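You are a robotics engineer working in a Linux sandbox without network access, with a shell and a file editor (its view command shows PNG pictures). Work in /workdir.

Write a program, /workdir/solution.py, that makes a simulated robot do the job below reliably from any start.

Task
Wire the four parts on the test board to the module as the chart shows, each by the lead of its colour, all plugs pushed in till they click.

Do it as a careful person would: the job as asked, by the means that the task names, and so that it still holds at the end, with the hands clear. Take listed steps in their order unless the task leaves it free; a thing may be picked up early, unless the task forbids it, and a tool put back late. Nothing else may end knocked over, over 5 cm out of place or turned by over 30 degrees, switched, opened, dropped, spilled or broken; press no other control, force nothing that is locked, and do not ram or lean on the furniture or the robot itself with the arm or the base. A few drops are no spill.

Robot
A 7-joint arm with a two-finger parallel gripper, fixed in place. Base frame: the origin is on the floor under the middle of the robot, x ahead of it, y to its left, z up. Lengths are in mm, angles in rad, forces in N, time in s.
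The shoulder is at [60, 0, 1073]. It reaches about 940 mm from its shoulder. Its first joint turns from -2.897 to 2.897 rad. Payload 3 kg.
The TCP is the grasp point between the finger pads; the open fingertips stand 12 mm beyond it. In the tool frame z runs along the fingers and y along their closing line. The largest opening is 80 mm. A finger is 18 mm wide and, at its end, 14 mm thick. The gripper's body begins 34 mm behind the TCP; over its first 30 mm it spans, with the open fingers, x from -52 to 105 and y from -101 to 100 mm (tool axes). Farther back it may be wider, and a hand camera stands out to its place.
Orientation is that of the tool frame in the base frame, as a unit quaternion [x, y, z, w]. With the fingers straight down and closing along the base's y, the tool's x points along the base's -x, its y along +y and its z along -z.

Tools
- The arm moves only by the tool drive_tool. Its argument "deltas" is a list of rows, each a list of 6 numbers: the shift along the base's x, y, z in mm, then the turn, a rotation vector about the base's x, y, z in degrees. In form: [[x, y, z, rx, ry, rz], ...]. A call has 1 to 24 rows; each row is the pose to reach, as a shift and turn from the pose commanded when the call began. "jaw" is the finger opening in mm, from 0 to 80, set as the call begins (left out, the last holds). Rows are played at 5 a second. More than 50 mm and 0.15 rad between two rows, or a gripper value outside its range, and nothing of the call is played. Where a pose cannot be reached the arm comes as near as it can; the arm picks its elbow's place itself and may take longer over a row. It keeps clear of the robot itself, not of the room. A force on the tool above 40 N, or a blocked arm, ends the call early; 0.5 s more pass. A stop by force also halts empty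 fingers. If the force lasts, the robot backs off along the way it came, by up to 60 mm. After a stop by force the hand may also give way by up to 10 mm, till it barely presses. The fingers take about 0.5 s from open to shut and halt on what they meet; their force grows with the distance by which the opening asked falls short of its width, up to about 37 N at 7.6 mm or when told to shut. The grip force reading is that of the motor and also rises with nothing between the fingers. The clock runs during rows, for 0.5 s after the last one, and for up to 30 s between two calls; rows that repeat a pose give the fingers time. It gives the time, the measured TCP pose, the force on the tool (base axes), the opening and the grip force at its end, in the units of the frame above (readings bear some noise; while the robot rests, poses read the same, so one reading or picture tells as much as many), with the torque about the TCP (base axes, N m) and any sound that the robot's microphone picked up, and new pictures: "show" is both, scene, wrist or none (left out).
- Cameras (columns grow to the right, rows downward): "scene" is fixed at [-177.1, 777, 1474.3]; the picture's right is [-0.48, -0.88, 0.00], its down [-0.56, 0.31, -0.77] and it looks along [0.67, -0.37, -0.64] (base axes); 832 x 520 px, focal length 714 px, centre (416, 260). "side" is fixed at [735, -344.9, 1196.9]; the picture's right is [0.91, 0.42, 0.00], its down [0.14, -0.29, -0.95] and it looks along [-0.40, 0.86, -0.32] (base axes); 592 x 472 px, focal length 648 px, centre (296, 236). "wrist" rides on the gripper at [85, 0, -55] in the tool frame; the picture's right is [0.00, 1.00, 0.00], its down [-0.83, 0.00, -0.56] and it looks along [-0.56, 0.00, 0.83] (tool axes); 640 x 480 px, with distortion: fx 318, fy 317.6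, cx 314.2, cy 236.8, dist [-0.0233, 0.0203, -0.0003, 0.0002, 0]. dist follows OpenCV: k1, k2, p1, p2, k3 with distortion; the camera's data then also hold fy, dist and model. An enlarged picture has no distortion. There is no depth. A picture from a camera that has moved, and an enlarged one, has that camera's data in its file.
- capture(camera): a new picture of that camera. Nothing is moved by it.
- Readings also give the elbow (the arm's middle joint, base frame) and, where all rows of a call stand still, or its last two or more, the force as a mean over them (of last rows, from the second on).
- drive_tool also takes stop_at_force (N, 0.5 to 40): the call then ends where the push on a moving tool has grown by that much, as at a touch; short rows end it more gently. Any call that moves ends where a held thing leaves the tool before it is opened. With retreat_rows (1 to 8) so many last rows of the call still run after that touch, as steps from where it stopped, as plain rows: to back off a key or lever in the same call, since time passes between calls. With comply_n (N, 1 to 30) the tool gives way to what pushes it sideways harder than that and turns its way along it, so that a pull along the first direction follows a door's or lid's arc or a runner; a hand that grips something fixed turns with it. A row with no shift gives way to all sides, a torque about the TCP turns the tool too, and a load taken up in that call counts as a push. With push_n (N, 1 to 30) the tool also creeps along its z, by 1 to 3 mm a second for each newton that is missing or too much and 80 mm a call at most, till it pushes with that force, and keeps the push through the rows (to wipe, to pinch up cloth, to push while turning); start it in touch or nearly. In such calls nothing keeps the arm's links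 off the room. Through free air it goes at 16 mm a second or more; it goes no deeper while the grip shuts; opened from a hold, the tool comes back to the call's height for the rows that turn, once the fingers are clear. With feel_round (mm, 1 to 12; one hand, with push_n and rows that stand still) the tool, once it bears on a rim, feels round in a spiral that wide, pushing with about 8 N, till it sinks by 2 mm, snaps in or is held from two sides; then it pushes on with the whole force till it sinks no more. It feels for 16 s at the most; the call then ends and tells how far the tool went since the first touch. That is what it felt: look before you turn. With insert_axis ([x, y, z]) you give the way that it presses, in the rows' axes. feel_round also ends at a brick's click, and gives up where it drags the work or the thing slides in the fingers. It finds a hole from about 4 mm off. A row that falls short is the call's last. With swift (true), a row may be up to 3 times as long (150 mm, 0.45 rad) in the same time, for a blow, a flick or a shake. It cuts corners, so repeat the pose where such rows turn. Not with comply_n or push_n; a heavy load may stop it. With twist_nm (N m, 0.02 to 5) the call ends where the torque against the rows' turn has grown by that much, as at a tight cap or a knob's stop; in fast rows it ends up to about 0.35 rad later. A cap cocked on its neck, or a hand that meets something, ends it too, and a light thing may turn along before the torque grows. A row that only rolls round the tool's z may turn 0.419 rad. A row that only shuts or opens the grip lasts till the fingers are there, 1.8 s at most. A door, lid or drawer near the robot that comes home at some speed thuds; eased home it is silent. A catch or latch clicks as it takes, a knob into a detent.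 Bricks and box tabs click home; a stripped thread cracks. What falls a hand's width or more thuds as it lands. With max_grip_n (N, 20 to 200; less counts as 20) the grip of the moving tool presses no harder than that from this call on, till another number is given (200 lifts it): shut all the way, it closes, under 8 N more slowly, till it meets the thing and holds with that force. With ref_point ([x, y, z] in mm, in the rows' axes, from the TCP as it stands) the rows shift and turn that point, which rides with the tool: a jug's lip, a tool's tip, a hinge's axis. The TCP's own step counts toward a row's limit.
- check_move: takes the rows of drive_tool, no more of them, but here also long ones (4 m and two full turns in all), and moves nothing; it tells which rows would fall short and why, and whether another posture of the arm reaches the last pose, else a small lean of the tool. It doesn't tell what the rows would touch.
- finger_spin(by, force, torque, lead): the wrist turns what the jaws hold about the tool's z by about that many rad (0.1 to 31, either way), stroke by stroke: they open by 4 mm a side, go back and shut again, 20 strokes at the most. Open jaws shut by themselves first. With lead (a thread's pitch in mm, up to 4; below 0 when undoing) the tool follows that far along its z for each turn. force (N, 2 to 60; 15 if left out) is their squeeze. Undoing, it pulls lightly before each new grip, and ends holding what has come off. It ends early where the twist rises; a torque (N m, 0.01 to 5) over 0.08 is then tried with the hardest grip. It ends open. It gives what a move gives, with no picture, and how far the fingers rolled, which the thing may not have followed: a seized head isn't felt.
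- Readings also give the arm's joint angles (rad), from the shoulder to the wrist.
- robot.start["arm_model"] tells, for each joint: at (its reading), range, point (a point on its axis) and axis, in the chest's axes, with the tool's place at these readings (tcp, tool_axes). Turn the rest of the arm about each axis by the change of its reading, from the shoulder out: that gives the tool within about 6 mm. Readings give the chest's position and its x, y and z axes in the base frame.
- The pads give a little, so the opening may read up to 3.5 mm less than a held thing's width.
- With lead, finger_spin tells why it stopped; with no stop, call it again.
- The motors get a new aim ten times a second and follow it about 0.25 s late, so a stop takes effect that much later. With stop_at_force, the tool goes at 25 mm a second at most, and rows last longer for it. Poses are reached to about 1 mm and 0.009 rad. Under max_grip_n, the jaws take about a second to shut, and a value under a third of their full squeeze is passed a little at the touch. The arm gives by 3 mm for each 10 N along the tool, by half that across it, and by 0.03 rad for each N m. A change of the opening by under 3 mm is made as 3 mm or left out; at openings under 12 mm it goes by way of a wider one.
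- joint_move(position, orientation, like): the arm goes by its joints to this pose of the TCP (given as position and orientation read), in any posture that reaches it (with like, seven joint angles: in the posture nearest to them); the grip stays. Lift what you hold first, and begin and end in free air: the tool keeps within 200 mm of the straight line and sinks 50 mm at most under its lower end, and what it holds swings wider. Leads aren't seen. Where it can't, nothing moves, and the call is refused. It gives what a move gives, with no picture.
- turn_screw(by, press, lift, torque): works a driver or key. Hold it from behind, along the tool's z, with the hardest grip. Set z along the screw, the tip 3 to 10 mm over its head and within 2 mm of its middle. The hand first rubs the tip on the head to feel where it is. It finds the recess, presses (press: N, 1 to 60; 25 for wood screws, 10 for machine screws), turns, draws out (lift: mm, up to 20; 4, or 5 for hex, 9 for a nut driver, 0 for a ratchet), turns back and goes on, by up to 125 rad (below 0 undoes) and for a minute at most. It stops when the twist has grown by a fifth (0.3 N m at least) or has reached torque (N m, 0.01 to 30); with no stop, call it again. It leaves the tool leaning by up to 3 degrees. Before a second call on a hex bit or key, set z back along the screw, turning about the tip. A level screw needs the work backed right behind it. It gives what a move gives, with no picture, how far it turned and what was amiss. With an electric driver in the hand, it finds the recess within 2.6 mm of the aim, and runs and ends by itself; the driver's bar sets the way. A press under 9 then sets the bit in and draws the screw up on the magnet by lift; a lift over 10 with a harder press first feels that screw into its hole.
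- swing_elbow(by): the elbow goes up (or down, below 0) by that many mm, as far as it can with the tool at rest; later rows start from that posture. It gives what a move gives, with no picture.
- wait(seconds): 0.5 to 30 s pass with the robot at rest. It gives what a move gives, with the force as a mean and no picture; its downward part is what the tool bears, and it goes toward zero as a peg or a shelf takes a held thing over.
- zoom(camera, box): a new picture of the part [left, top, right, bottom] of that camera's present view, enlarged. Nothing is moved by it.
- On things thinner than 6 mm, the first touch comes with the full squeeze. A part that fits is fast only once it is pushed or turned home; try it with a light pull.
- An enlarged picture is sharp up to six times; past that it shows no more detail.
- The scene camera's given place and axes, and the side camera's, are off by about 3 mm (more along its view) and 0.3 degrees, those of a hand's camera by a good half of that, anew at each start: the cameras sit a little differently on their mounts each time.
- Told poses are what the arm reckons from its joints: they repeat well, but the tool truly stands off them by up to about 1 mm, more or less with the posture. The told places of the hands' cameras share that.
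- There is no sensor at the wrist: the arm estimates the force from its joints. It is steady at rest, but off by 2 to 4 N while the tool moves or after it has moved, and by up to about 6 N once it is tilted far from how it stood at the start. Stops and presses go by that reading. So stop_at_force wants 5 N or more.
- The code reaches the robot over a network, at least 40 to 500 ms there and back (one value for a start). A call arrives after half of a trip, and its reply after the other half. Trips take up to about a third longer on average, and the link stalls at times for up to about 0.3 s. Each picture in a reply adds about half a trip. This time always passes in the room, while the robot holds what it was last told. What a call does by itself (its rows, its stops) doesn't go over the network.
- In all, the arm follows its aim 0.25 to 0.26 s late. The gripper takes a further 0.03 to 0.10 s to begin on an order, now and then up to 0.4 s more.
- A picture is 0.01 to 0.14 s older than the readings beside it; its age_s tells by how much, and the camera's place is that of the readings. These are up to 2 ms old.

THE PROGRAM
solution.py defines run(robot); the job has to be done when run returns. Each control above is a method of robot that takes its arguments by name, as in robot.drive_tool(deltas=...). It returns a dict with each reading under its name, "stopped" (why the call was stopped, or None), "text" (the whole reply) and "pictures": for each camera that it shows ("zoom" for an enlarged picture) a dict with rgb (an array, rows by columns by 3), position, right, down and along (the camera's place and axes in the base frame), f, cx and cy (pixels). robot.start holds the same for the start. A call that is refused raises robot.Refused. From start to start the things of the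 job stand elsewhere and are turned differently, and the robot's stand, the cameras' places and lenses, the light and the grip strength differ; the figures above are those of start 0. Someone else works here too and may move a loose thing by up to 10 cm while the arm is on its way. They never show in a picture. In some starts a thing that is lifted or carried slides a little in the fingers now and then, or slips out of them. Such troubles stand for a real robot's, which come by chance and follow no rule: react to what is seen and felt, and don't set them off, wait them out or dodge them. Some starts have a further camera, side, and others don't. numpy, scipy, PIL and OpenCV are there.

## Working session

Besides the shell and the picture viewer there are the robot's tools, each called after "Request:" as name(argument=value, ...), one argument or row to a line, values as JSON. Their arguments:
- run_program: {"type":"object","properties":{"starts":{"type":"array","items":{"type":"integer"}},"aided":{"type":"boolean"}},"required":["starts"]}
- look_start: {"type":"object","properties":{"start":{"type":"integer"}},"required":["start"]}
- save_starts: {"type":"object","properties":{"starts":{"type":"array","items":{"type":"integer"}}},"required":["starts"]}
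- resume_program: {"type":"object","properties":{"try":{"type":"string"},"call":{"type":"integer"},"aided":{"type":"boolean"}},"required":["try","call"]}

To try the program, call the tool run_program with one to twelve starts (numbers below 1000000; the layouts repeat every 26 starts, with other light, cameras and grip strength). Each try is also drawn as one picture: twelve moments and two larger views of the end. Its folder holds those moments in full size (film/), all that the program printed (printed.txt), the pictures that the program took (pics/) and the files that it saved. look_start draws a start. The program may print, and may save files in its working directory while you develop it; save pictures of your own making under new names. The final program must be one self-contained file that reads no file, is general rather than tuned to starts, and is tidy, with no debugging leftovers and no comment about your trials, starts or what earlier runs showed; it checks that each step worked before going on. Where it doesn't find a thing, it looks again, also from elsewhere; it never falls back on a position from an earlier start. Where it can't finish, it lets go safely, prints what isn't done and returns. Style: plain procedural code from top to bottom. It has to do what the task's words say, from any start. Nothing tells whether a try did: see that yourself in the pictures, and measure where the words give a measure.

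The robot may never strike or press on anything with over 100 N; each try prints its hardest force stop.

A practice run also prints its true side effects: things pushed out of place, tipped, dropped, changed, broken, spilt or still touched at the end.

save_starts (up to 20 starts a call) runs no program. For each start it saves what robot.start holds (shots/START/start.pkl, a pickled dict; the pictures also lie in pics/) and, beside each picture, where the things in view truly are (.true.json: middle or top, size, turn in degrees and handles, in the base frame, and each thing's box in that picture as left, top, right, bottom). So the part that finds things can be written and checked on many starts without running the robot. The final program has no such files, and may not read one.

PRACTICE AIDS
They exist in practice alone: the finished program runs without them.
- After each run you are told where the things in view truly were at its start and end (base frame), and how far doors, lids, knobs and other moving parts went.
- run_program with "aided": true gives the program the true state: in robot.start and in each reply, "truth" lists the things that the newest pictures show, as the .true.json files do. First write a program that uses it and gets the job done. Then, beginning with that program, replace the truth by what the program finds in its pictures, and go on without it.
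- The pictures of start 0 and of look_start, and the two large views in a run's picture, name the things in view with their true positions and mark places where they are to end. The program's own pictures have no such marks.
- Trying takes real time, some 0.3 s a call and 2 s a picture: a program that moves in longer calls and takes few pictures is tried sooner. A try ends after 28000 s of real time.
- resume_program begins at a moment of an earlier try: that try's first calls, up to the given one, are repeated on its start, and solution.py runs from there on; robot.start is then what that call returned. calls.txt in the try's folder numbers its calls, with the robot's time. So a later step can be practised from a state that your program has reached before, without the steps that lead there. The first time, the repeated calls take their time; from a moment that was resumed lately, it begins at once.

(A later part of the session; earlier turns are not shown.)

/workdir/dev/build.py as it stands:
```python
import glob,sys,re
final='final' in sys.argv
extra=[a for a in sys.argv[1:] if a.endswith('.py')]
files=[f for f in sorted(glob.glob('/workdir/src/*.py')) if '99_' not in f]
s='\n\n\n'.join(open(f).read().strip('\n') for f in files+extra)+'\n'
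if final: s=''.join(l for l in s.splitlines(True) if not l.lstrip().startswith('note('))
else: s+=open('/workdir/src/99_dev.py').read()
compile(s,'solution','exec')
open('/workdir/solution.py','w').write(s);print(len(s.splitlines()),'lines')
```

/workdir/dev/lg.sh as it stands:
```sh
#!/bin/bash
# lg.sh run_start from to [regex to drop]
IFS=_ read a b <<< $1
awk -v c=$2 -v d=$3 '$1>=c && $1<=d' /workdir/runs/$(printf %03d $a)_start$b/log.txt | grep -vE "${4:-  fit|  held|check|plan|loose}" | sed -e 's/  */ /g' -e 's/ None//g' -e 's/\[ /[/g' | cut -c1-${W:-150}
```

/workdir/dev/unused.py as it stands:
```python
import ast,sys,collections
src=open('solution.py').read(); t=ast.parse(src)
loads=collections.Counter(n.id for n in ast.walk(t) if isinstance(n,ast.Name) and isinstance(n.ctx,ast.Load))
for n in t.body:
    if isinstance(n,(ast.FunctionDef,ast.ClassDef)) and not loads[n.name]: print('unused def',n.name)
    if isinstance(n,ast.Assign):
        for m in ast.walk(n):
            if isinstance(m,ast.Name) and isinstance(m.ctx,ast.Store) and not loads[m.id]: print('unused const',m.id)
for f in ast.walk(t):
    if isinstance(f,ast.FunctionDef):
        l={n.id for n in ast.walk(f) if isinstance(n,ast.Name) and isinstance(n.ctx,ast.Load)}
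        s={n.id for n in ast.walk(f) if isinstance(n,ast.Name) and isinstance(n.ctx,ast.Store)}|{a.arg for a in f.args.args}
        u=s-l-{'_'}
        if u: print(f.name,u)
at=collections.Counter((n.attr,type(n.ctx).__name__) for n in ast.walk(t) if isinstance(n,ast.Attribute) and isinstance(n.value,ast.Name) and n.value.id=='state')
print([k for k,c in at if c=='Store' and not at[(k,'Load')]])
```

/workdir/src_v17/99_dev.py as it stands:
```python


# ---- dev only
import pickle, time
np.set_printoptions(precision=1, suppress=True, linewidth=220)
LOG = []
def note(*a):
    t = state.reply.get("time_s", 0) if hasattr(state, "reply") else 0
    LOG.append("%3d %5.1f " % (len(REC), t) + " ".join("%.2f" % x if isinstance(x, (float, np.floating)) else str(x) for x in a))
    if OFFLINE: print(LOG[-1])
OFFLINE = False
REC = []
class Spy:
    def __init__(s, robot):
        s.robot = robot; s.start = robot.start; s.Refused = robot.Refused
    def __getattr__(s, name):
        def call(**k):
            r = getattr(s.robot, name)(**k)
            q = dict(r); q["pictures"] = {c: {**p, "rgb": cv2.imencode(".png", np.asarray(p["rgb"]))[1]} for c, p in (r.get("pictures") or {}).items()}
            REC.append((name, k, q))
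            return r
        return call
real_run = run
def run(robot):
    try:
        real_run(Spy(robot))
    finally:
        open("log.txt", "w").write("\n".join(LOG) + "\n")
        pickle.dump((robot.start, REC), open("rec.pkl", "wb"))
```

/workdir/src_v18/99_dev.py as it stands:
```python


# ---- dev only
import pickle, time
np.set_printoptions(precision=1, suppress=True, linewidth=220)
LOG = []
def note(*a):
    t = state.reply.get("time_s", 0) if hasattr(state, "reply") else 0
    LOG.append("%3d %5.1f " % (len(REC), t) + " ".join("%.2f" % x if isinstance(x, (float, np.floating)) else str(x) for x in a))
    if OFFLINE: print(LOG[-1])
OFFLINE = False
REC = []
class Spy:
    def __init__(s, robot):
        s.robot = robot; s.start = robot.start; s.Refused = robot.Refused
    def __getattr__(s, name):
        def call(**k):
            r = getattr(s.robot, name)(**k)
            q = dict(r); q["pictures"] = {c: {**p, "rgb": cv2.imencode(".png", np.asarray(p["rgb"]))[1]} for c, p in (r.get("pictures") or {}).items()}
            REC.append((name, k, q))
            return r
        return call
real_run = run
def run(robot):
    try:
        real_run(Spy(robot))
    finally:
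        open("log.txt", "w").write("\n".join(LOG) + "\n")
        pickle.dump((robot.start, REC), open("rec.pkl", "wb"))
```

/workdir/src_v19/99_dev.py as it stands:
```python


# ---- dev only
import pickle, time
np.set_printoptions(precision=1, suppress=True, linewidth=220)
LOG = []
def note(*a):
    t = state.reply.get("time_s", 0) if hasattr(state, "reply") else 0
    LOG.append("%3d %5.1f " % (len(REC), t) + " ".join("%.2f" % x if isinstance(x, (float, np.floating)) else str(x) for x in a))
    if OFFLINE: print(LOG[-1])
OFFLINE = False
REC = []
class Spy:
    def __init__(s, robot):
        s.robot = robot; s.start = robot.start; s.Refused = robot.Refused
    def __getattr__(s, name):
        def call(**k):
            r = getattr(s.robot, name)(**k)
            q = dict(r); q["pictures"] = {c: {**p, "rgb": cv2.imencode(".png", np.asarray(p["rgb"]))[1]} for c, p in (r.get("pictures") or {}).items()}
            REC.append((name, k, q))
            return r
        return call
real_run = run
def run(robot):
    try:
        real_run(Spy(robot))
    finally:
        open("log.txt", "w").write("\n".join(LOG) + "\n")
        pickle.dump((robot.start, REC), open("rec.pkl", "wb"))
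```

Request:
run_program(
  starts=[135,147,146,138,144,151,154,155],
)

```text
start 135: the program ran to its end; ended at 346 s after 205 calls; force stops 0; side effects: none; picture: runs/065_start135/film.png
truly, at the start (base frame, mm): red lead middle [354.0, 525.0, 743.0]; red plug middle [448.0, 469.0, 747.0], turned -135.0 degrees; red plug middle [413.0, 433.0, 747.0], turned -135.0 degrees; blue lead middle [458.0, 197.0, 743.0]; blue plug middle [417.0, 298.0, 747.0], turned 35.0 degrees; blue plug middle [376.0, 269.0, 747.0], turned 35.0 degrees; yellow lead middle [236.0, 464.0, 743.0]; yellow plug middle [334.0, 417.0, 747.0], turned -129.0 degrees; yellow plug middle [303.0, 378.0, 747.0], turned -129.0 degrees; green lead middle [563.0, 314.0, 743.0]; green plug middle [515.0, 412.0, 747.0], turned 40.0 degrees; green plug middle [476.0, 380.0, 747.0], turned 40.0 degrees
truly, at the end (base frame, mm): red lead middle [346.0, 558.0, 767.0]; red plug middle [326.0, 688.0, 782.0], turned -45.0 degrees; red plug middle [492.0, 522.0, 782.0], turned 135.0 degrees; blue lead middle [411.0, 473.0, 770.0]; blue plug middle [551.0, 463.0, 782.0], turned -45.0 degrees; blue plug middle [397.0, 617.0, 782.0], turned -45.0 degrees; yellow lead middle [473.0, 413.0, 768.0]; yellow plug middle [462.0, 552.0, 782.0], turned -45.0 degrees; yellow plug middle [617.0, 398.0, 782.0], turned -45.0 degrees; green lead middle [553.0, 348.0, 768.0]; green plug middle [687.0, 327.0, 782.0], turned -46.0 degrees; green plug middle [522.0, 492.0, 782.0], turned 135.0 degrees; wiring chart middle [694.0, 714.0, 873.0], turned -48.0 degrees
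Done: all plugs are in their sockets.

start 147: the program ran to its end; ended at 368 s after 209 calls; force stops 0; side effects: none; picture: runs/065_start147/film.png
truly, at the start (base frame, mm): red lead middle [279.0, 513.0, 743.0]; red plug middle [362.0, 442.0, 747.0], turned -144.0 degrees; red plug middle [321.0, 413.0, 747.0], turned -144.0 degrees; blue lead middle [475.0, 237.0, 745.0]; blue plug middle [391.0, 304.0, 747.0], turned 64.0 degrees; blue plug middle [366.0, 260.0, 747.0], turned 64.0 degrees; yellow lead middle [210.0, 416.0, 743.0]; yellow plug middle [304.0, 361.0, 747.0], turned -134.0 degrees; yellow plug middle [269.0, 325.0, 747.0], turned -134.0 degrees; green lead middle [518.0, 271.0, 743.0]; green plug middle [475.0, 372.0, 747.0], turned 36.0 degrees; green plug middle [436.0, 341.0, 747.0], turned 37.0 degrees
truly, at the end (base frame, mm): red lead middle [347.0, 480.0, 768.0]; red plug middle [326.0, 617.0, 782.0], turned -45.0 degrees; red plug middle [492.0, 451.0, 782.0], turned 135.0 degrees; blue lead middle [411.0, 403.0, 769.0]; blue plug middle [552.0, 392.0, 782.0], turned -45.0 degrees; blue plug middle [397.0, 546.0, 782.0], turned -45.0 degrees; yellow lead middle [473.0, 342.0, 770.0]; yellow plug middle [462.0, 481.0, 782.0], turned -45.0 degrees; yellow plug middle [617.0, 327.0, 782.0], turned -45.0 degrees; green lead middle [555.0, 276.0, 765.0]; green plug middle [687.0, 256.0, 782.0], turned -45.0 degrees; green plug middle [522.0, 422.0, 782.0], turned 135.0 degrees; wiring chart middle [597.0, 696.0, 873.0], turned -42.0 degrees
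Done: all plugs are in their sockets.

start 146: the program ran to its end; ended at 292 s after 205 calls; force stops 0; side effects: none; picture: runs/065_start146/film.png
truly, at the start (base frame, mm): red lead middle [413.0, 561.0, 743.0]; red plug middle [487.0, 480.0, 747.0], turned -151.0 degrees; red plug middle [443.0, 455.0, 747.0], turned -151.0 degrees; blue lead middle [567.0, 260.0, 743.0]; blue plug middle [483.0, 330.0, 747.0], turned 63.0 degrees; blue plug middle [461.0, 286.0, 747.0], turned 63.0 degrees; yellow lead middle [289.0, 376.0, 743.0]; yellow plug middle [398.0, 373.0, 747.0], turned -105.0 degrees; yellow plug middle [385.0, 324.0, 747.0], turned -105.0 degrees; green lead middle [628.0, 351.0, 743.0]; green plug middle [558.0, 435.0, 747.0], turned 53.0 degrees; green plug middle [528.0, 395.0, 747.0], turned 53.0 degrees
truly, at the end (base frame, mm): red lead middle [460.0, 534.0, 768.0]; red plug middle [433.0, 652.0, 782.0], turned -45.0 degrees; red plug middle [598.0, 486.0, 782.0], turned -45.0 degrees; blue lead middle [518.0, 439.0, 763.0]; blue plug middle [658.0, 427.0, 782.0], turned -45.0 degrees; blue plug middle [503.0, 581.0, 782.0], turned -45.0 degrees; yellow lead middle [581.0, 375.0, 765.0]; yellow plug middle [569.0, 516.0, 782.0], turned -45.0 degrees; yellow plug middle [723.0, 362.0, 782.0], turned -45.0 degrees; green lead middle [679.0, 326.0, 761.0]; green plug middle [794.0, 291.0, 782.0], turned -45.0 degrees; green plug middle [628.0, 457.0, 782.0], turned 135.0 degrees; wiring chart middle [867.0, 591.0, 873.0], turned -43.0 degrees
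Done: all plugs are in their sockets.

start 138: the program ran to its end; ended at 334 s after 207 calls; force stops 0; side effects: none; picture: runs/065_start138/film.png
truly, at the start (base frame, mm): red lead middle [313.0, 557.0, 744.0]; red plug middle [420.0, 536.0, 747.0], turned -116.0 degrees; red plug middle [400.0, 490.0, 747.0], turned -114.0 degrees; blue lead middle [523.0, 266.0, 743.0]; blue plug middle [460.0, 355.0, 747.0], turned 48.0 degrees; blue plug middle [427.0, 318.0, 747.0], turned 48.0 degrees; yellow lead middle [290.0, 567.0, 745.0]; yellow plug middle [345.0, 472.0, 747.0], turned -158.0 degrees; yellow plug middle [298.0, 460.0, 747.0], turned -161.0 degrees; green lead middle [613.0, 341.0, 743.0]; green plug middle [562.0, 438.0, 747.0], turned 41.0 degrees; green plug middle [524.0, 405.0, 747.0], turned 41.0 degrees
truly, at the end (base frame, mm): red lead middle [458.0, 541.0, 776.0]; red plug middle [397.0, 687.0, 782.0], turned -44.0 degrees; red plug middle [563.0, 522.0, 782.0], turned -45.0 degrees; blue lead middle [481.0, 474.0, 771.0]; blue plug middle [622.0, 462.0, 782.0], turned -45.0 degrees; blue plug middle [468.0, 617.0, 782.0], turned -45.0 degrees; yellow lead middle [560.0, 448.0, 776.0]; yellow plug middle [533.0, 552.0, 782.0], turned -45.0 degrees; yellow plug middle [687.0, 397.0, 782.0], turned -45.0 degrees; green lead middle [631.0, 350.0, 768.0]; green plug middle [758.0, 327.0, 782.0], turned -46.0 degrees; green plug middle [593.0, 492.0, 782.0], turned 135.0 degrees; wiring chart middle [805.0, 653.0, 873.0], turned -55.0 degrees
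Done: all plugs are in their sockets.

start 144: the program ran to its end; ended at 341 s after 212 calls; force stops 0; side effects: none; picture: runs/065_start144/film.png
truly, at the start (base frame, mm): red lead middle [260.0, 649.0, 743.0]; red plug middle [342.0, 577.0, 747.0], turned -145.0 degrees; red plug middle [301.0, 548.0, 747.0], turned -145.0 degrees; blue lead middle [450.0, 270.0, 743.0]; blue plug middle [368.0, 342.0, 747.0], turned 62.0 degrees; blue plug middle [345.0, 298.0, 747.0], turned 62.0 degrees; yellow lead middle [171.0, 582.0, 743.0]; yellow plug middle [253.0, 510.0, 747.0], turned -145.0 degrees; yellow plug middle [212.0, 481.0, 747.0], turned -145.0 degrees; green lead middle [440.0, 413.0, 743.0]; green plug middle [402.0, 515.0, 747.0], turned 34.0 degrees; green plug middle [360.0, 487.0, 747.0], turned 34.0 degrees
truly, at the end (base frame, mm): red lead middle [315.0, 586.0, 762.0]; red plug middle [291.0, 723.0, 782.0], turned -45.0 degrees; red plug middle [456.0, 557.0, 781.0], turned -45.0 degrees; blue lead middle [376.0, 511.0, 762.0]; blue plug middle [516.0, 498.0, 782.0], turned -45.0 degrees; blue plug middle [362.0, 652.0, 782.0], turned -45.0 degrees; yellow lead middle [468.0, 456.0, 766.0]; yellow plug middle [427.0, 587.0, 782.0], turned -45.0 degrees; yellow plug middle [581.0, 433.0, 782.0], turned -45.0 degrees; green lead middle [509.0, 383.0, 761.0]; green plug middle [652.0, 362.0, 782.0], turned -45.0 degrees; green plug middle [486.0, 528.0, 782.0], turned -45.0 degrees
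Done: all plugs are in their sockets.

start 151: the program ran to its end; ended at 321 s after 233 calls; force stops 1, the hardest at 40 N; side effects: none; picture: runs/065_start151/film.png
truly, at the start (base frame, mm): red lead middle [236.0, 561.0, 744.0]; red plug middle [338.0, 518.0, 747.0], turned -124.0 degrees; red plug middle [307.0, 478.0, 747.0], turned -127.0 degrees; blue lead middle [296.0, 221.0, 743.0]; blue plug middle [289.0, 330.0, 747.0], turned 16.0 degrees; blue plug middle [241.0, 316.0, 747.0], turned 16.0 degrees; yellow lead middle [203.0, 495.0, 744.0]; yellow plug middle [280.0, 419.0, 747.0], turned -146.0 degrees; yellow plug middle [239.0, 392.0, 747.0], turned -148.0 degrees; green lead middle [407.0, 337.0, 743.0]; green plug middle [396.0, 446.0, 747.0], turned 19.0 degrees; green plug middle [349.0, 429.0, 747.0], turned 19.0 degrees
truly, at the end (base frame, mm): red lead middle [294.0, 543.0, 769.0]; red plug middle [256.0, 687.0, 782.0], turned -44.0 degrees; red plug middle [421.0, 522.0, 782.0], turned -45.0 degrees; blue lead middle [339.0, 474.0, 775.0]; blue plug middle [481.0, 462.0, 782.0], turned -45.0 degrees; blue plug middle [327.0, 617.0, 782.0], turned -45.0 degrees; yellow lead middle [397.0, 443.0, 773.0]; yellow plug middle [392.0, 551.0, 782.0], turned -45.0 degrees; yellow plug middle [546.0, 397.0, 782.0], turned -47.0 degrees; green lead middle [473.0, 348.0, 761.0]; green plug middle [616.0, 326.0, 783.0], turned -45.0 degrees; green plug middle [451.0, 492.0, 781.0], turned -45.0 degrees; wiring chart middle [597.0, 746.0, 873.0], turned -48.0 degrees
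Trying again: the fingers did not get down to the plug
Trying again: the plug was lost or held back on the way
Done: all plugs are in their sockets.

start 154: the program ran to its end; ended at 331 s after 206 calls; force stops 0; side effects: none; picture: runs/065_start154/film.png
truly, at the start (base frame, mm): red lead middle [364.0, 539.0, 743.0]; red plug middle [443.0, 460.0, 747.0], turned -156.0 degrees; red plug middle [397.0, 440.0, 747.0], turned -156.0 degrees; blue lead middle [492.0, 133.0, 743.0]; blue plug middle [494.0, 242.0, 747.0], turned 12.0 degrees; blue plug middle [445.0, 231.0, 747.0], turned 12.0 degrees; yellow lead middle [309.0, 419.0, 743.0]; yellow plug middle [395.0, 351.0, 747.0], turned -142.0 degrees; yellow plug middle [355.0, 320.0, 747.0], turned -142.0 degrees; green lead middle [544.0, 317.0, 743.0]; green plug middle [478.0, 404.0, 747.0], turned 50.0 degrees; green plug middle [446.0, 366.0, 747.0], turned 50.0 degrees
truly, at the end (base frame, mm): red lead middle [422.0, 477.0, 764.0]; red plug middle [397.0, 617.0, 782.0], turned -44.0 degrees; red plug middle [563.0, 451.0, 782.0], turned -45.0 degrees; blue lead middle [483.0, 401.0, 772.0]; blue plug middle [622.0, 392.0, 782.0], turned -45.0 degrees; blue plug middle [468.0, 546.0, 782.0], turned -45.0 degrees; yellow lead middle [547.0, 341.0, 762.0]; yellow plug middle [533.0, 481.0, 782.0], turned -45.0 degrees; yellow plug middle [687.0, 327.0, 782.0], turned -45.0 degrees; green lead middle [624.0, 287.0, 767.0]; green plug middle [758.0, 256.0, 782.0], turned -46.0 degrees; green plug middle [593.0, 421.0, 782.0], turned 135.0 degrees; wiring chart middle [765.0, 637.0, 873.0], turned -53.0 degrees
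Done: all plugs are in their sockets.

start 155: the program ran to its end; ended at 308 s after 211 calls; force stops 0; side effects: none; picture: runs/065_start155/film.png
truly, at the start (base frame, mm): red lead middle [372.0, 631.0, 743.0]; red plug middle [443.0, 543.0, 747.0], turned -172.0 degrees; red plug middle [394.0, 536.0, 747.0], turned -172.0 degrees; blue lead middle [605.0, 197.0, 743.0]; blue plug middle [570.0, 300.0, 747.0], turned 31.0 degrees; blue plug middle [528.0, 274.0, 747.0], turned 31.0 degrees; yellow lead middle [314.0, 539.0, 743.0]; yellow plug middle [388.0, 460.0, 747.0], turned -150.0 degrees; yellow plug middle [345.0, 435.0, 747.0], turned -150.0 degrees; green lead middle [604.0, 377.0, 743.0]; green plug middle [543.0, 467.0, 747.0], turned 47.0 degrees; green plug middle [509.0, 431.0, 747.0], turned 47.0 degrees
truly, at the end (base frame, mm): red lead middle [424.0, 545.0, 763.0]; red plug middle [397.0, 687.0, 782.0], turned -45.0 degrees; red plug middle [563.0, 522.0, 782.0], turned -45.0 degrees; blue lead middle [483.0, 474.0, 763.0]; blue plug middle [622.0, 462.0, 782.0], turned -45.0 degrees; blue plug middle [468.0, 617.0, 782.0], turned -45.0 degrees; yellow lead middle [546.0, 411.0, 764.0]; yellow plug middle [533.0, 552.0, 782.0], turned -45.0 degrees; yellow plug middle [687.0, 397.0, 782.0], turned -45.0 degrees; green lead middle [646.0, 359.0, 761.0]; green plug middle [758.0, 326.0, 782.0], turned -45.0 degrees; green plug middle [593.0, 492.0, 782.0], turned 135.0 degrees; wiring chart middle [693.0, 759.0, 873.0], turned -38.0 degrees
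Done: all plugs are in their sockets.
```

```bash
cd /workdir && cat > dev/t21.py <<'E'
import glob,re,sys,numpy as np
np.set_printoptions(precision=1,suppress=True,linewidth=200)
q=[0,1,5,25,50,75,95,100]
for pat in sys.argv[1:]:
    dep=[];last=[]
    for f in sorted(glob.glob('runs/%s_start*/log.txt'%pat)):
        L=open(f).read().splitlines();d={}
        for i,l in enumerate(L):
            m=re.search(r'pushed: short (\S+) push (\S+) .*clicked True',l)
            if m and 'pushed' not in L[i+1]: last.append([float(m[1]),float(m[2])])
            m=re.search(r'\d socket (\S+) \[([^\]]*)\] (\S+)$',l)
            if m and float(m[3])>0.5: d[m[1]]=([float(x) for x in m[2].split()],f)
        for y,(v,f) in d.items():
            dep.append(v)
            if v[0]<-0.5 or abs(v[3])>3.5: print(f,y,v)
    dep=np.array(dep);last=np.array(last)
    print(pat,len(dep),'depth',np.percentile(dep[:,0],q),'yaw',np.percentile(np.abs(dep[:,3]),q))
    print('  last short',np.percentile(last[:,0],q),'push',np.percentile(last[:,1],q))
E
python3 dev/t21.py '03[34]' 040 065; grep -E "pushed" runs/065_start151/log.txt; W=170 dev/lg.sh 65_151 90 190 'pushed|aim' | head -70
```

```text
runs/033_start47/log.txt -255.00 [-0.1, 1.1, -0.1, -4.0, 0.1, -0.6]
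runs/034_start40/log.txt 21.00 [-0.6, 0.6, -0.1, -1.2, -0.1, -0.7]
runs/034_start40/log.txt 255.00 [-0.0, -1.6, -0.0, 5.4, 0.0, -0.1]
03[34] 192 depth [-0.6 -0.4 -0.1  0.1  0.3  0.4  0.7  1.2] yaw [0.  0.  0.  0.2 0.3 0.6 1.8 5.4]
  last short [-2.9 -1.4 -1.  -0.6 -0.5 -0.3 -0.1  0.2] push [ 6.1  7.4  8.3  9.5 10.5 11.5 13.  21.5]
runs/040_start70/log.txt 255.00 [0.2, -1.7, -0.1, 4.8, -0.0, 0.1]
040 96 depth [-0.5 -0.3 -0.1  0.2  0.3  0.4  0.7  1.3] yaw [0.  0.  0.  0.2 0.4 0.7 1.8 4.8]
  last short [-1.1 -1.  -0.8 -0.6 -0.4 -0.3  0.   0.2] push [ 7.4  7.8  8.6  9.8 10.8 11.4 13.2 14.3]
065 64 depth [-0.3 -0.2  0.   0.3  0.4  0.5  0.6  1.3] yaw [0.  0.  0.  0.1 0.1 0.2 0.6 1.5]
  last short [-2.  -1.9 -1.2 -0.7 -0.5 -0.2  0.1  0.4] push [ 8.   8.3  8.9 10.6 18.6 20.6 22.3 23.6]
 30  41.1 pushed: short 6.83 push 4.53 off [ 0.4 -0.1  0.1  0.3  0. ] clicked False
 31  42.7 pushed: short 4.28 push 13.58 off [ 0.7  0.2  0.2  0.4 -0.1] clicked False
 32  44.0 pushed: short -0.31 push 10.96 off [ 0.7  0.1  0.2  0.4 -0. ] clicked True
 33  45.2 pushed: short -0.46 push 18.38 off [ 0.7  0.2  0.4  0.7 -0.2] clicked True
 34  46.2 pushed: short -0.53 push 20.79 off [ 0.7  0.2  0.4  0.7 -0.3] clicked True
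 69  93.5 pushed: short 6.34 push 6.58 off [ 0.2 -0.  -0.1  0.1  0.1] clicked False
 70  94.9 pushed: short 4.21 push 11.46 off [ 0.   0.1 -0.   0.4  0.1] clicked False
 71  96.3 pushed: short -0.59 push 9.76 off [ 0.3 -0.  -0.   0.4  0.1] clicked True
 72  97.7 pushed: short -0.74 push 19.30 off [ 0.3  0.1 -0.   0.7 -0. ] clicked True
102 140.4 pushed: short 6.58 push 6.93 off [-0.3  0.  -0.2  0.2  0.3] clicked False
103 141.7 pushed: short 4.10 push 13.93 off [ 0.1  0.1 -0.   0.4  0.2] clicked False
104 143.1 pushed: short -0.42 push 10.54 off [ 0.1  0.  -0.   0.3  0.3] clicked True
105 144.5 pushed: short -0.64 push 20.29 off [ 0.1  0.  -0.2  0.5  0.4] clicked True
123 170.1 pushed: short 6.77 push 5.16 off [ 0.3 -0.6  0.1  0.1  0.2] clicked False
124 171.5 pushed: short 4.79 push 12.02 off [ 0.3 -0.3  0.1  0.5  0.1] clicked False
125 172.9 pushed: short 0.06 push 11.31 off [ 0.4 -0.2  0.2  0.4 -0.1] clicked True
126 174.1 pushed: short -0.08 push 19.66 off [ 0.4 -0.1  0.1  0.8 -0. ] clicked True
144 200.8 pushed: short 6.44 push 6.72 off [-0.1  0.   0.2  0.1  0.2] clicked False
145 202.1 pushed: short 4.60 push 12.30 off [0.1 0.  0.2 0.3 0.1] clicked False
146 203.5 pushed: short -0.49 push 10.47 off [ 0.1 -0.1  0.2  0.1  0.2] clicked True
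147 204.9 pushed: short -0.63 push 20.15 off [ 0.1 -0.1  0.2  0.3  0. ] clicked True
165 231.3 pushed: short 6.70 push 6.93 off [ 0.  -0.5  0.1  0.1  0.1] clicked False
166 232.6 pushed: short 4.30 push 14.28 off [ 0.3 -0.6  0.2  0.3  0.1] clicked False
167 234.0 pushed: short -0.37 push 10.32 off [ 0.1 -0.7  0.1  0.1  0.1] clicked True
168 235.4 pushed: short -0.44 push 19.66 off [ 0.2 -0.7 -0.   0.3  0.2] clicked True
186 259.4 pushed: short 6.30 push 4.74 off [ 0.3 -0.1  0.   0.3  0.2] clicked False
187 260.8 pushed: short 4.17 push 10.54 off [ 0.1 -0.   0.2  0.4  0.2] clicked False
188 262.2 pushed: short -0.49 push 9.33 off [ 0.1 -0.2  0.2  0.4  0.2] clicked True
189 263.6 pushed: short -0.78 push 18.88 off [ 0.3 -0.2  0.   0.5  0.2] clicked True
190 264.6 pushed: short -0.92 push 21.78 off [ 0.3 -0.3  0.   0.6  0. ] clicked True
208 291.9 pushed: short 6.16 push 6.43 off [ 0.4 -0.  -0.   0.1  0.1] clicked False
209 293.3 pushed: short 3.89 push 10.96 off [ 0.2 -0.1  0.1  0.3  0.1] clicked False
210 294.7 pushed: short -0.56 push 9.05 off [ 0.3 -0.2  0.1  0.3  0.1] clicked True
211 296.1 pushed: short -0.70 push 20.15 off [ 0.3 -0.1  0.1  0.6 -0. ] clicked True
 90 123.2 play 11 {'jaw': 60.0} -> [-16.2 15.8 107.3 67.4 -0. -0.3] F [-0.1 0.6 -0.5] gap 60.00 
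 92 124.7 play 4 {'jaw': 60.0} -> [-88.5 -17. 67.1 67.3 -0.2 -0. ] F [0.3 1.3 -1.4] gap 60.00 
 93 124.7 fit [-87.5 -15.3 6.4 66.3 0.9 0.1] -> [-87.5 -15.3 6.3 65.4 -0.9 -1.6] 0.85
 93 124.7 fit [-87.6 -15.1 6.3 65.5 -0.6 89.3] -> [-87.5 -15.5 6.4 64.6 -3.2 79.1] 0.59
 93 124.7 fit [-88.1 -14.7 5.2 66. -2.5 14.9] -> [-87.6 -15.3 6.3 65.4 -0.9 -1.6] 0.85
 93 124.7 fit [-87.9 -14.4 5. 67.2 -2.2 -78. ] -> [-87.3 -13.6 4.1 66.4 -16. -75.1] 0.44
 93 124.7 fit [-87.9 -13.3 1.8 73.4 35. 7.1] -> [-87.8 -14.5 3.8 68.9 20.3 5.6] 0.54
 93 124.7 fit [-87.9 -14.7 3.4 74. 33.9 91.9] -> [-86.9 -11.6 -2.8 79.8 41. 103.3] 0.32
 93 124.7 fit [-88.5 -14.4 1.7 74.3 35.9 37.4] -> [-88.7 -13.9 2.4 67.8 7.1 45.4] 0.50
 93 124.7 fit [-64.4 55.3 28.1 70.6 16. -111.6] -> [-64.4 55.3 28.1 70.6 16. -111.6] 0.00
 93 124.7 fit [-87.5 -14.9 5.9 66.2 -2.5 6.1] -> [-87.6 -15.3 6.3 65.4 -0.9 -1.6] 0.85
 93 124.7 fit [-87.4 -15.4 6.5 65.8 1.7 89.5] -> [-87.5 -15.5 6.4 64.7 -2.5 78.8] 0.61
 93 124.7 fit [-87.9 -15.2 5.1 61.6 -25.4 36.4] -> [-88.5 -14.6 4.1 60. -14. 42.6] 0.51
 93 124.7 fit [-87.5 -13.8 3.3 64.1 -21.6 -66.8] -> [-87.3 -13.3 3.4 66.2 -16.6 -73.8] 0.44
 93 124.7 fit [-88. -13.9 -0.5 256.4 -36.4 -6.2] -> [-87.6 -14.2 2.5 249.6 -20.5 -6.9] 0.42
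 93 124.7 fit [-87.9 -14.3 0.5 256.5 -38.2 82.2] -> [-87.8 -13.9 -2.4 261.5 -44.8 75.6] 0.29
 93 124.7 fit [-78.4 98.2 4.9 250.6 -58. 4. ] -> [-78.4 98.2 4.9 250.6 -58. 4. ] 0.00
 93 124.7 fit [-87.3 -12.1 1.1 266.5 -69.5 -22.3] -> [-87.7 -13.1 -0.5 258.5 -67.9 -11.7] 0.29
 93 124.7 fit [-88. -11.4 -2.9 216.4 80.2 -28.4] -> [-87. -12.1 0.4 218. 80. -31. ] 0.26
 93 124.7 fit [-88. -9.3 -5.6 218.8 78.1 65. ] -> [-87.5 -10.6 -0.6 217.2 82.9 61. ] 0.46
 93 124.7 fit [-88.6 -13. -4.3 225.3 66.5 50.2] -> [-86.8 -10.1 -7.4 216.7 59.8 56.9] 0.17
 93 124.7 fit [-87.7 -12.8 -4.4 227.7 71.8 -86.3] -> [-86.8 -13.4 1.2 242. 65.3 -77.7] 0.32
 93 124.7 fit [-88.2 -13.8 1.2 253.9 -44.5 -11.1] -> [-87.6 -13.9 3.5 250.1 -30.6 -7.1] 0.38
 93 124.7 fit [-88. -14.9 2.3 255.8 -39.8 85.9] -> [-87.8 -13.8 -2.3 261.2 -44. 76. ] 0.28
 93 124.7 fit [-50.8 83.5 9.6 277.4 2.5 277. ] -> [-50.8 83.5 9.6 277.4 2.5 277. ] 0.00
 93 124.7 fit [-41.9 82.8 9.3 336. 81.9 54. ] -> [-41.9 82.8 9.3 336. 81.9 54. ] 0.00
 93 124.7 plug green [-87.5 -15.3 6.3 65.4 -0.9 -1.6] for -255.00
 94 124.7 check {'stopped':, 'every row is in reach': ''}
 94 124.7 plan 13.75 [-91.5 -19.2 17.8 65.7 -10.9 -9.6] [3. 0. -12.5 0. 10. 0. ] 1 0.00
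 94 124.7 grip [-91.5 -19.2 17.8 65.7 -10.9 -9.6] 21.74 [3. 0. -12.5 0. 10. 0. ] 1 crowd 0
 95 129.0 play 3 {'jaw': 21.74} -> [-97.6 -22.7 44.9 65.9 -10.8 -9.4] F [-0.2 -0.8 0.2] gap 22.00 
 96 131.2 play 8 {'stop_at_force': 9} -> [-91.6 -19.1 17.4 65.6 -10.8 -9.8] F [1.1 0.9 1.5] gap 22.00 
 97 132.6 play 3 {'jaw': 0.0} -> [-91.6 -19. 18.3 65.6 -10.8 -9.8] F [-0.3 1.6 3.4] gap 15.40 
 98 134.1 play 5 {} -> [-98.5 -21.9 74.8 65.6 -0. 0.2] F [-0.2 -0.5 0.3] gap 15.10 
 99 137.2 play 12 {} -> [-44.6 -255.5 53.5 -0. -10.1 0. ] F [-0.1 -0.3 1.4] gap 15.10 
100 137.2 held [3. 0. -12.5 0. 10. 0. ] -> [4.2 -0. -12.3 0. 7.1 0.8] 1.00
101 138.4 play 2 {} -> [-30.8 -254.5 55.1 0.1 -6.9 -1.1] F [0.4 0.9 -0.6] gap 15.10 
102 140.4 play 7 {} -> [-25.3 -255.2 54.6 -0.1 -6.9 -0.5] F [-6.6 2.2 1.3] gap 15.10 
103 141.7 play 4 {} -> [-22.8 -254.8 54.7 0. -6.7 -0.6] F [-13.6 3.7 3.3] gap 15.10 
104 143.1 play 4 {} -> [-18.3 -254.8 54.6 0. -6.8 -0.4] F [-10.2 2. 4.1] gap 15.10 snap 
105 144.5 play 4 {} -> [-18.1 -254.7 54.6 -0.1 -6.7 -0.4] F [-19.9 3.1 7.1] gap 15.10 
106 145.5 play 2 {} -> [-18.1 -254.7 54.6 -0.1 -6.8 -0.3] F [-1.1 0.1 1.5] gap 15.10 
107 146.8 play 3 {'jaw': 25.0} -> [-18.1 -254.7 54.6 -0.1 -6.7 -0.4] F [-0.6 -0.6 1.3] gap 25.20 
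108 148.2 play 4 {} -> [-22.7 -254.4 93.9 -0.1 -6.8 -0.3] F [1.3 -0.1 0. ] gap 25.20 
109 151.0 play 11 {'jaw': 80.0} -> [-120.2 -0.2 300.4 0. 20. 0.1] F [2.1 0.4 1.1] gap 79.80 
110 151.0 loose yellow [(array([-234.8, 56.3, 7. , -105. ]), 1.0), (array([-185.7, 46.7, 7. , -112.5]), 1.0)]
110 151.0 loose green [(array([-127.1, 6.5, 7. , 75. ]), 1.0)]
110 151.0 loose blue [(array([-286.1, 0.9, 7. , 60. ]), 1.0), (array([-242.4, -23.4, 7. , 60. ]), 1.0)]
111 154.6 play 12 {'jaw': 60.0} -> [-165.9 73.6 106.8 75.1 0.1 -0.1] F [1. -0.6 0.5] gap 59.70 
113 156.1 play 4 {'jaw': 60.0} -> [-127.5 3.4 67.4 75.1 0.1 -0.1] F [-0.5 -0.9 1.9] gap 59.70 
114 156.1 fit [-127.3 5.3 6.7 72.8 0.3 -0.5] -> [-127.4 5.2 7.1 73. 1. -0.4] 0.86
114 156.1 plug green [-127.4 5.2 7.1 73. 1. -0.4] for -21.00
115 156.1 check {'stopped':, 'every row is in reach': ''}
115 156.1 plan 7.86 [-128.7 1.1 15. 73.1 -9. -0.4] [3. 0. -8.5 0. 10. 0. ] 1 0.00
115 156.1 grip [-128.7 1.1 15. 73.1 -9. -0.4] 21.50 [3. 0. -8.5 0. 10. 0. ] 1 crowd 0
116 158.1 play 3 {'jaw': 21.5} -> [-129.5 -2.9 42.7 73.1 -9. -0.5] F [1.6 0.8 1.2] gap 21.80 
117 160.3 play 8 {'stop_at_force': 9} -> [-128.4 1.3 15.2 73. -9. -0.5] F [0.1 -0.8 1.1] gap 21.80 
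118 161.7 play 3 {'jaw': 0.0} -> [-128.4 1.2 15.4 73.1 -9. -0.5] F [-0.5 0.6 1.1] gap 15.10 
119 163.2 play 5 {} -> [-130.3 -3.4 75.1 73. 0.1 0.1] F [1.9 0.6 -0.8] gap 15.10 
120 166.4 play 13 {} -> [-43.8 -21.1 49.6 -0. -10.1 0. ] F [-0.7 -0.1 0.6] gap 15.10 
121 166.4 held [3. 0. -8.5 0. 10. 0. ] -> [3.2 -0.1 -10.1 0.1 12.7 -0.8] 0.75
121 166.4 held [3. 0. -8.5 0. -3. 0. ] -> [2.6 -0. -9.5 0. 14.5 -0.9] 0.25
121 166.4 held [3. 0. -8.5 0. -16. 0. ] -> [3.9 0.2 -5.7 0.4 -1.2 0.1] 0.26
121 166.4 held [3. 0. -8.5 0. 23. 0. ] -> [3.3 -0.1 -10.2 0. 12.5 -0.9] 0.75
121 166.4 held [3. 0. -8.5 0. -29. 0. ] -> [3.9 0.2 -5.7 0.4 -1.2 0.1] 0.27
121 166.4 held [3. 0. -8.5 0. 36. 0. ] -> [3.3 -0.1 -10.3 -0. 12.4 -0.9] 0.75
121 166.4 held [3. 0. -12.5 0. 10. 0. ] -> [3.2 -0.1 -10.1 0.1 12.7 -0.8] 0.75
121 166.4 held [3. 0. -12.5 0. -3. 0. ] -> [2.7 -0. -12.9 0.6 -6.5 -0.7] 1.00
122 168.1 play 4 {} -> [-26.9 -21.9 54.5 -0.6 6.3 0.9] F [0.2 -1.3 -1.5] gap 15.10 
123 170.1 play 7 {} -> [-21. -20.8 54.6 -0.5 6.6 0.8] F [-4.9 -0.8 -0.3] gap 14.80 
```

```bash
cd /workdir && cp -r src src_v20 && python3 dev/build.py final && awk 'length>120' solution.py; python3 dev/unused.py; cp solution.py solution_final_v20.py
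```

```text
1450 lines
unused def run
[]
```

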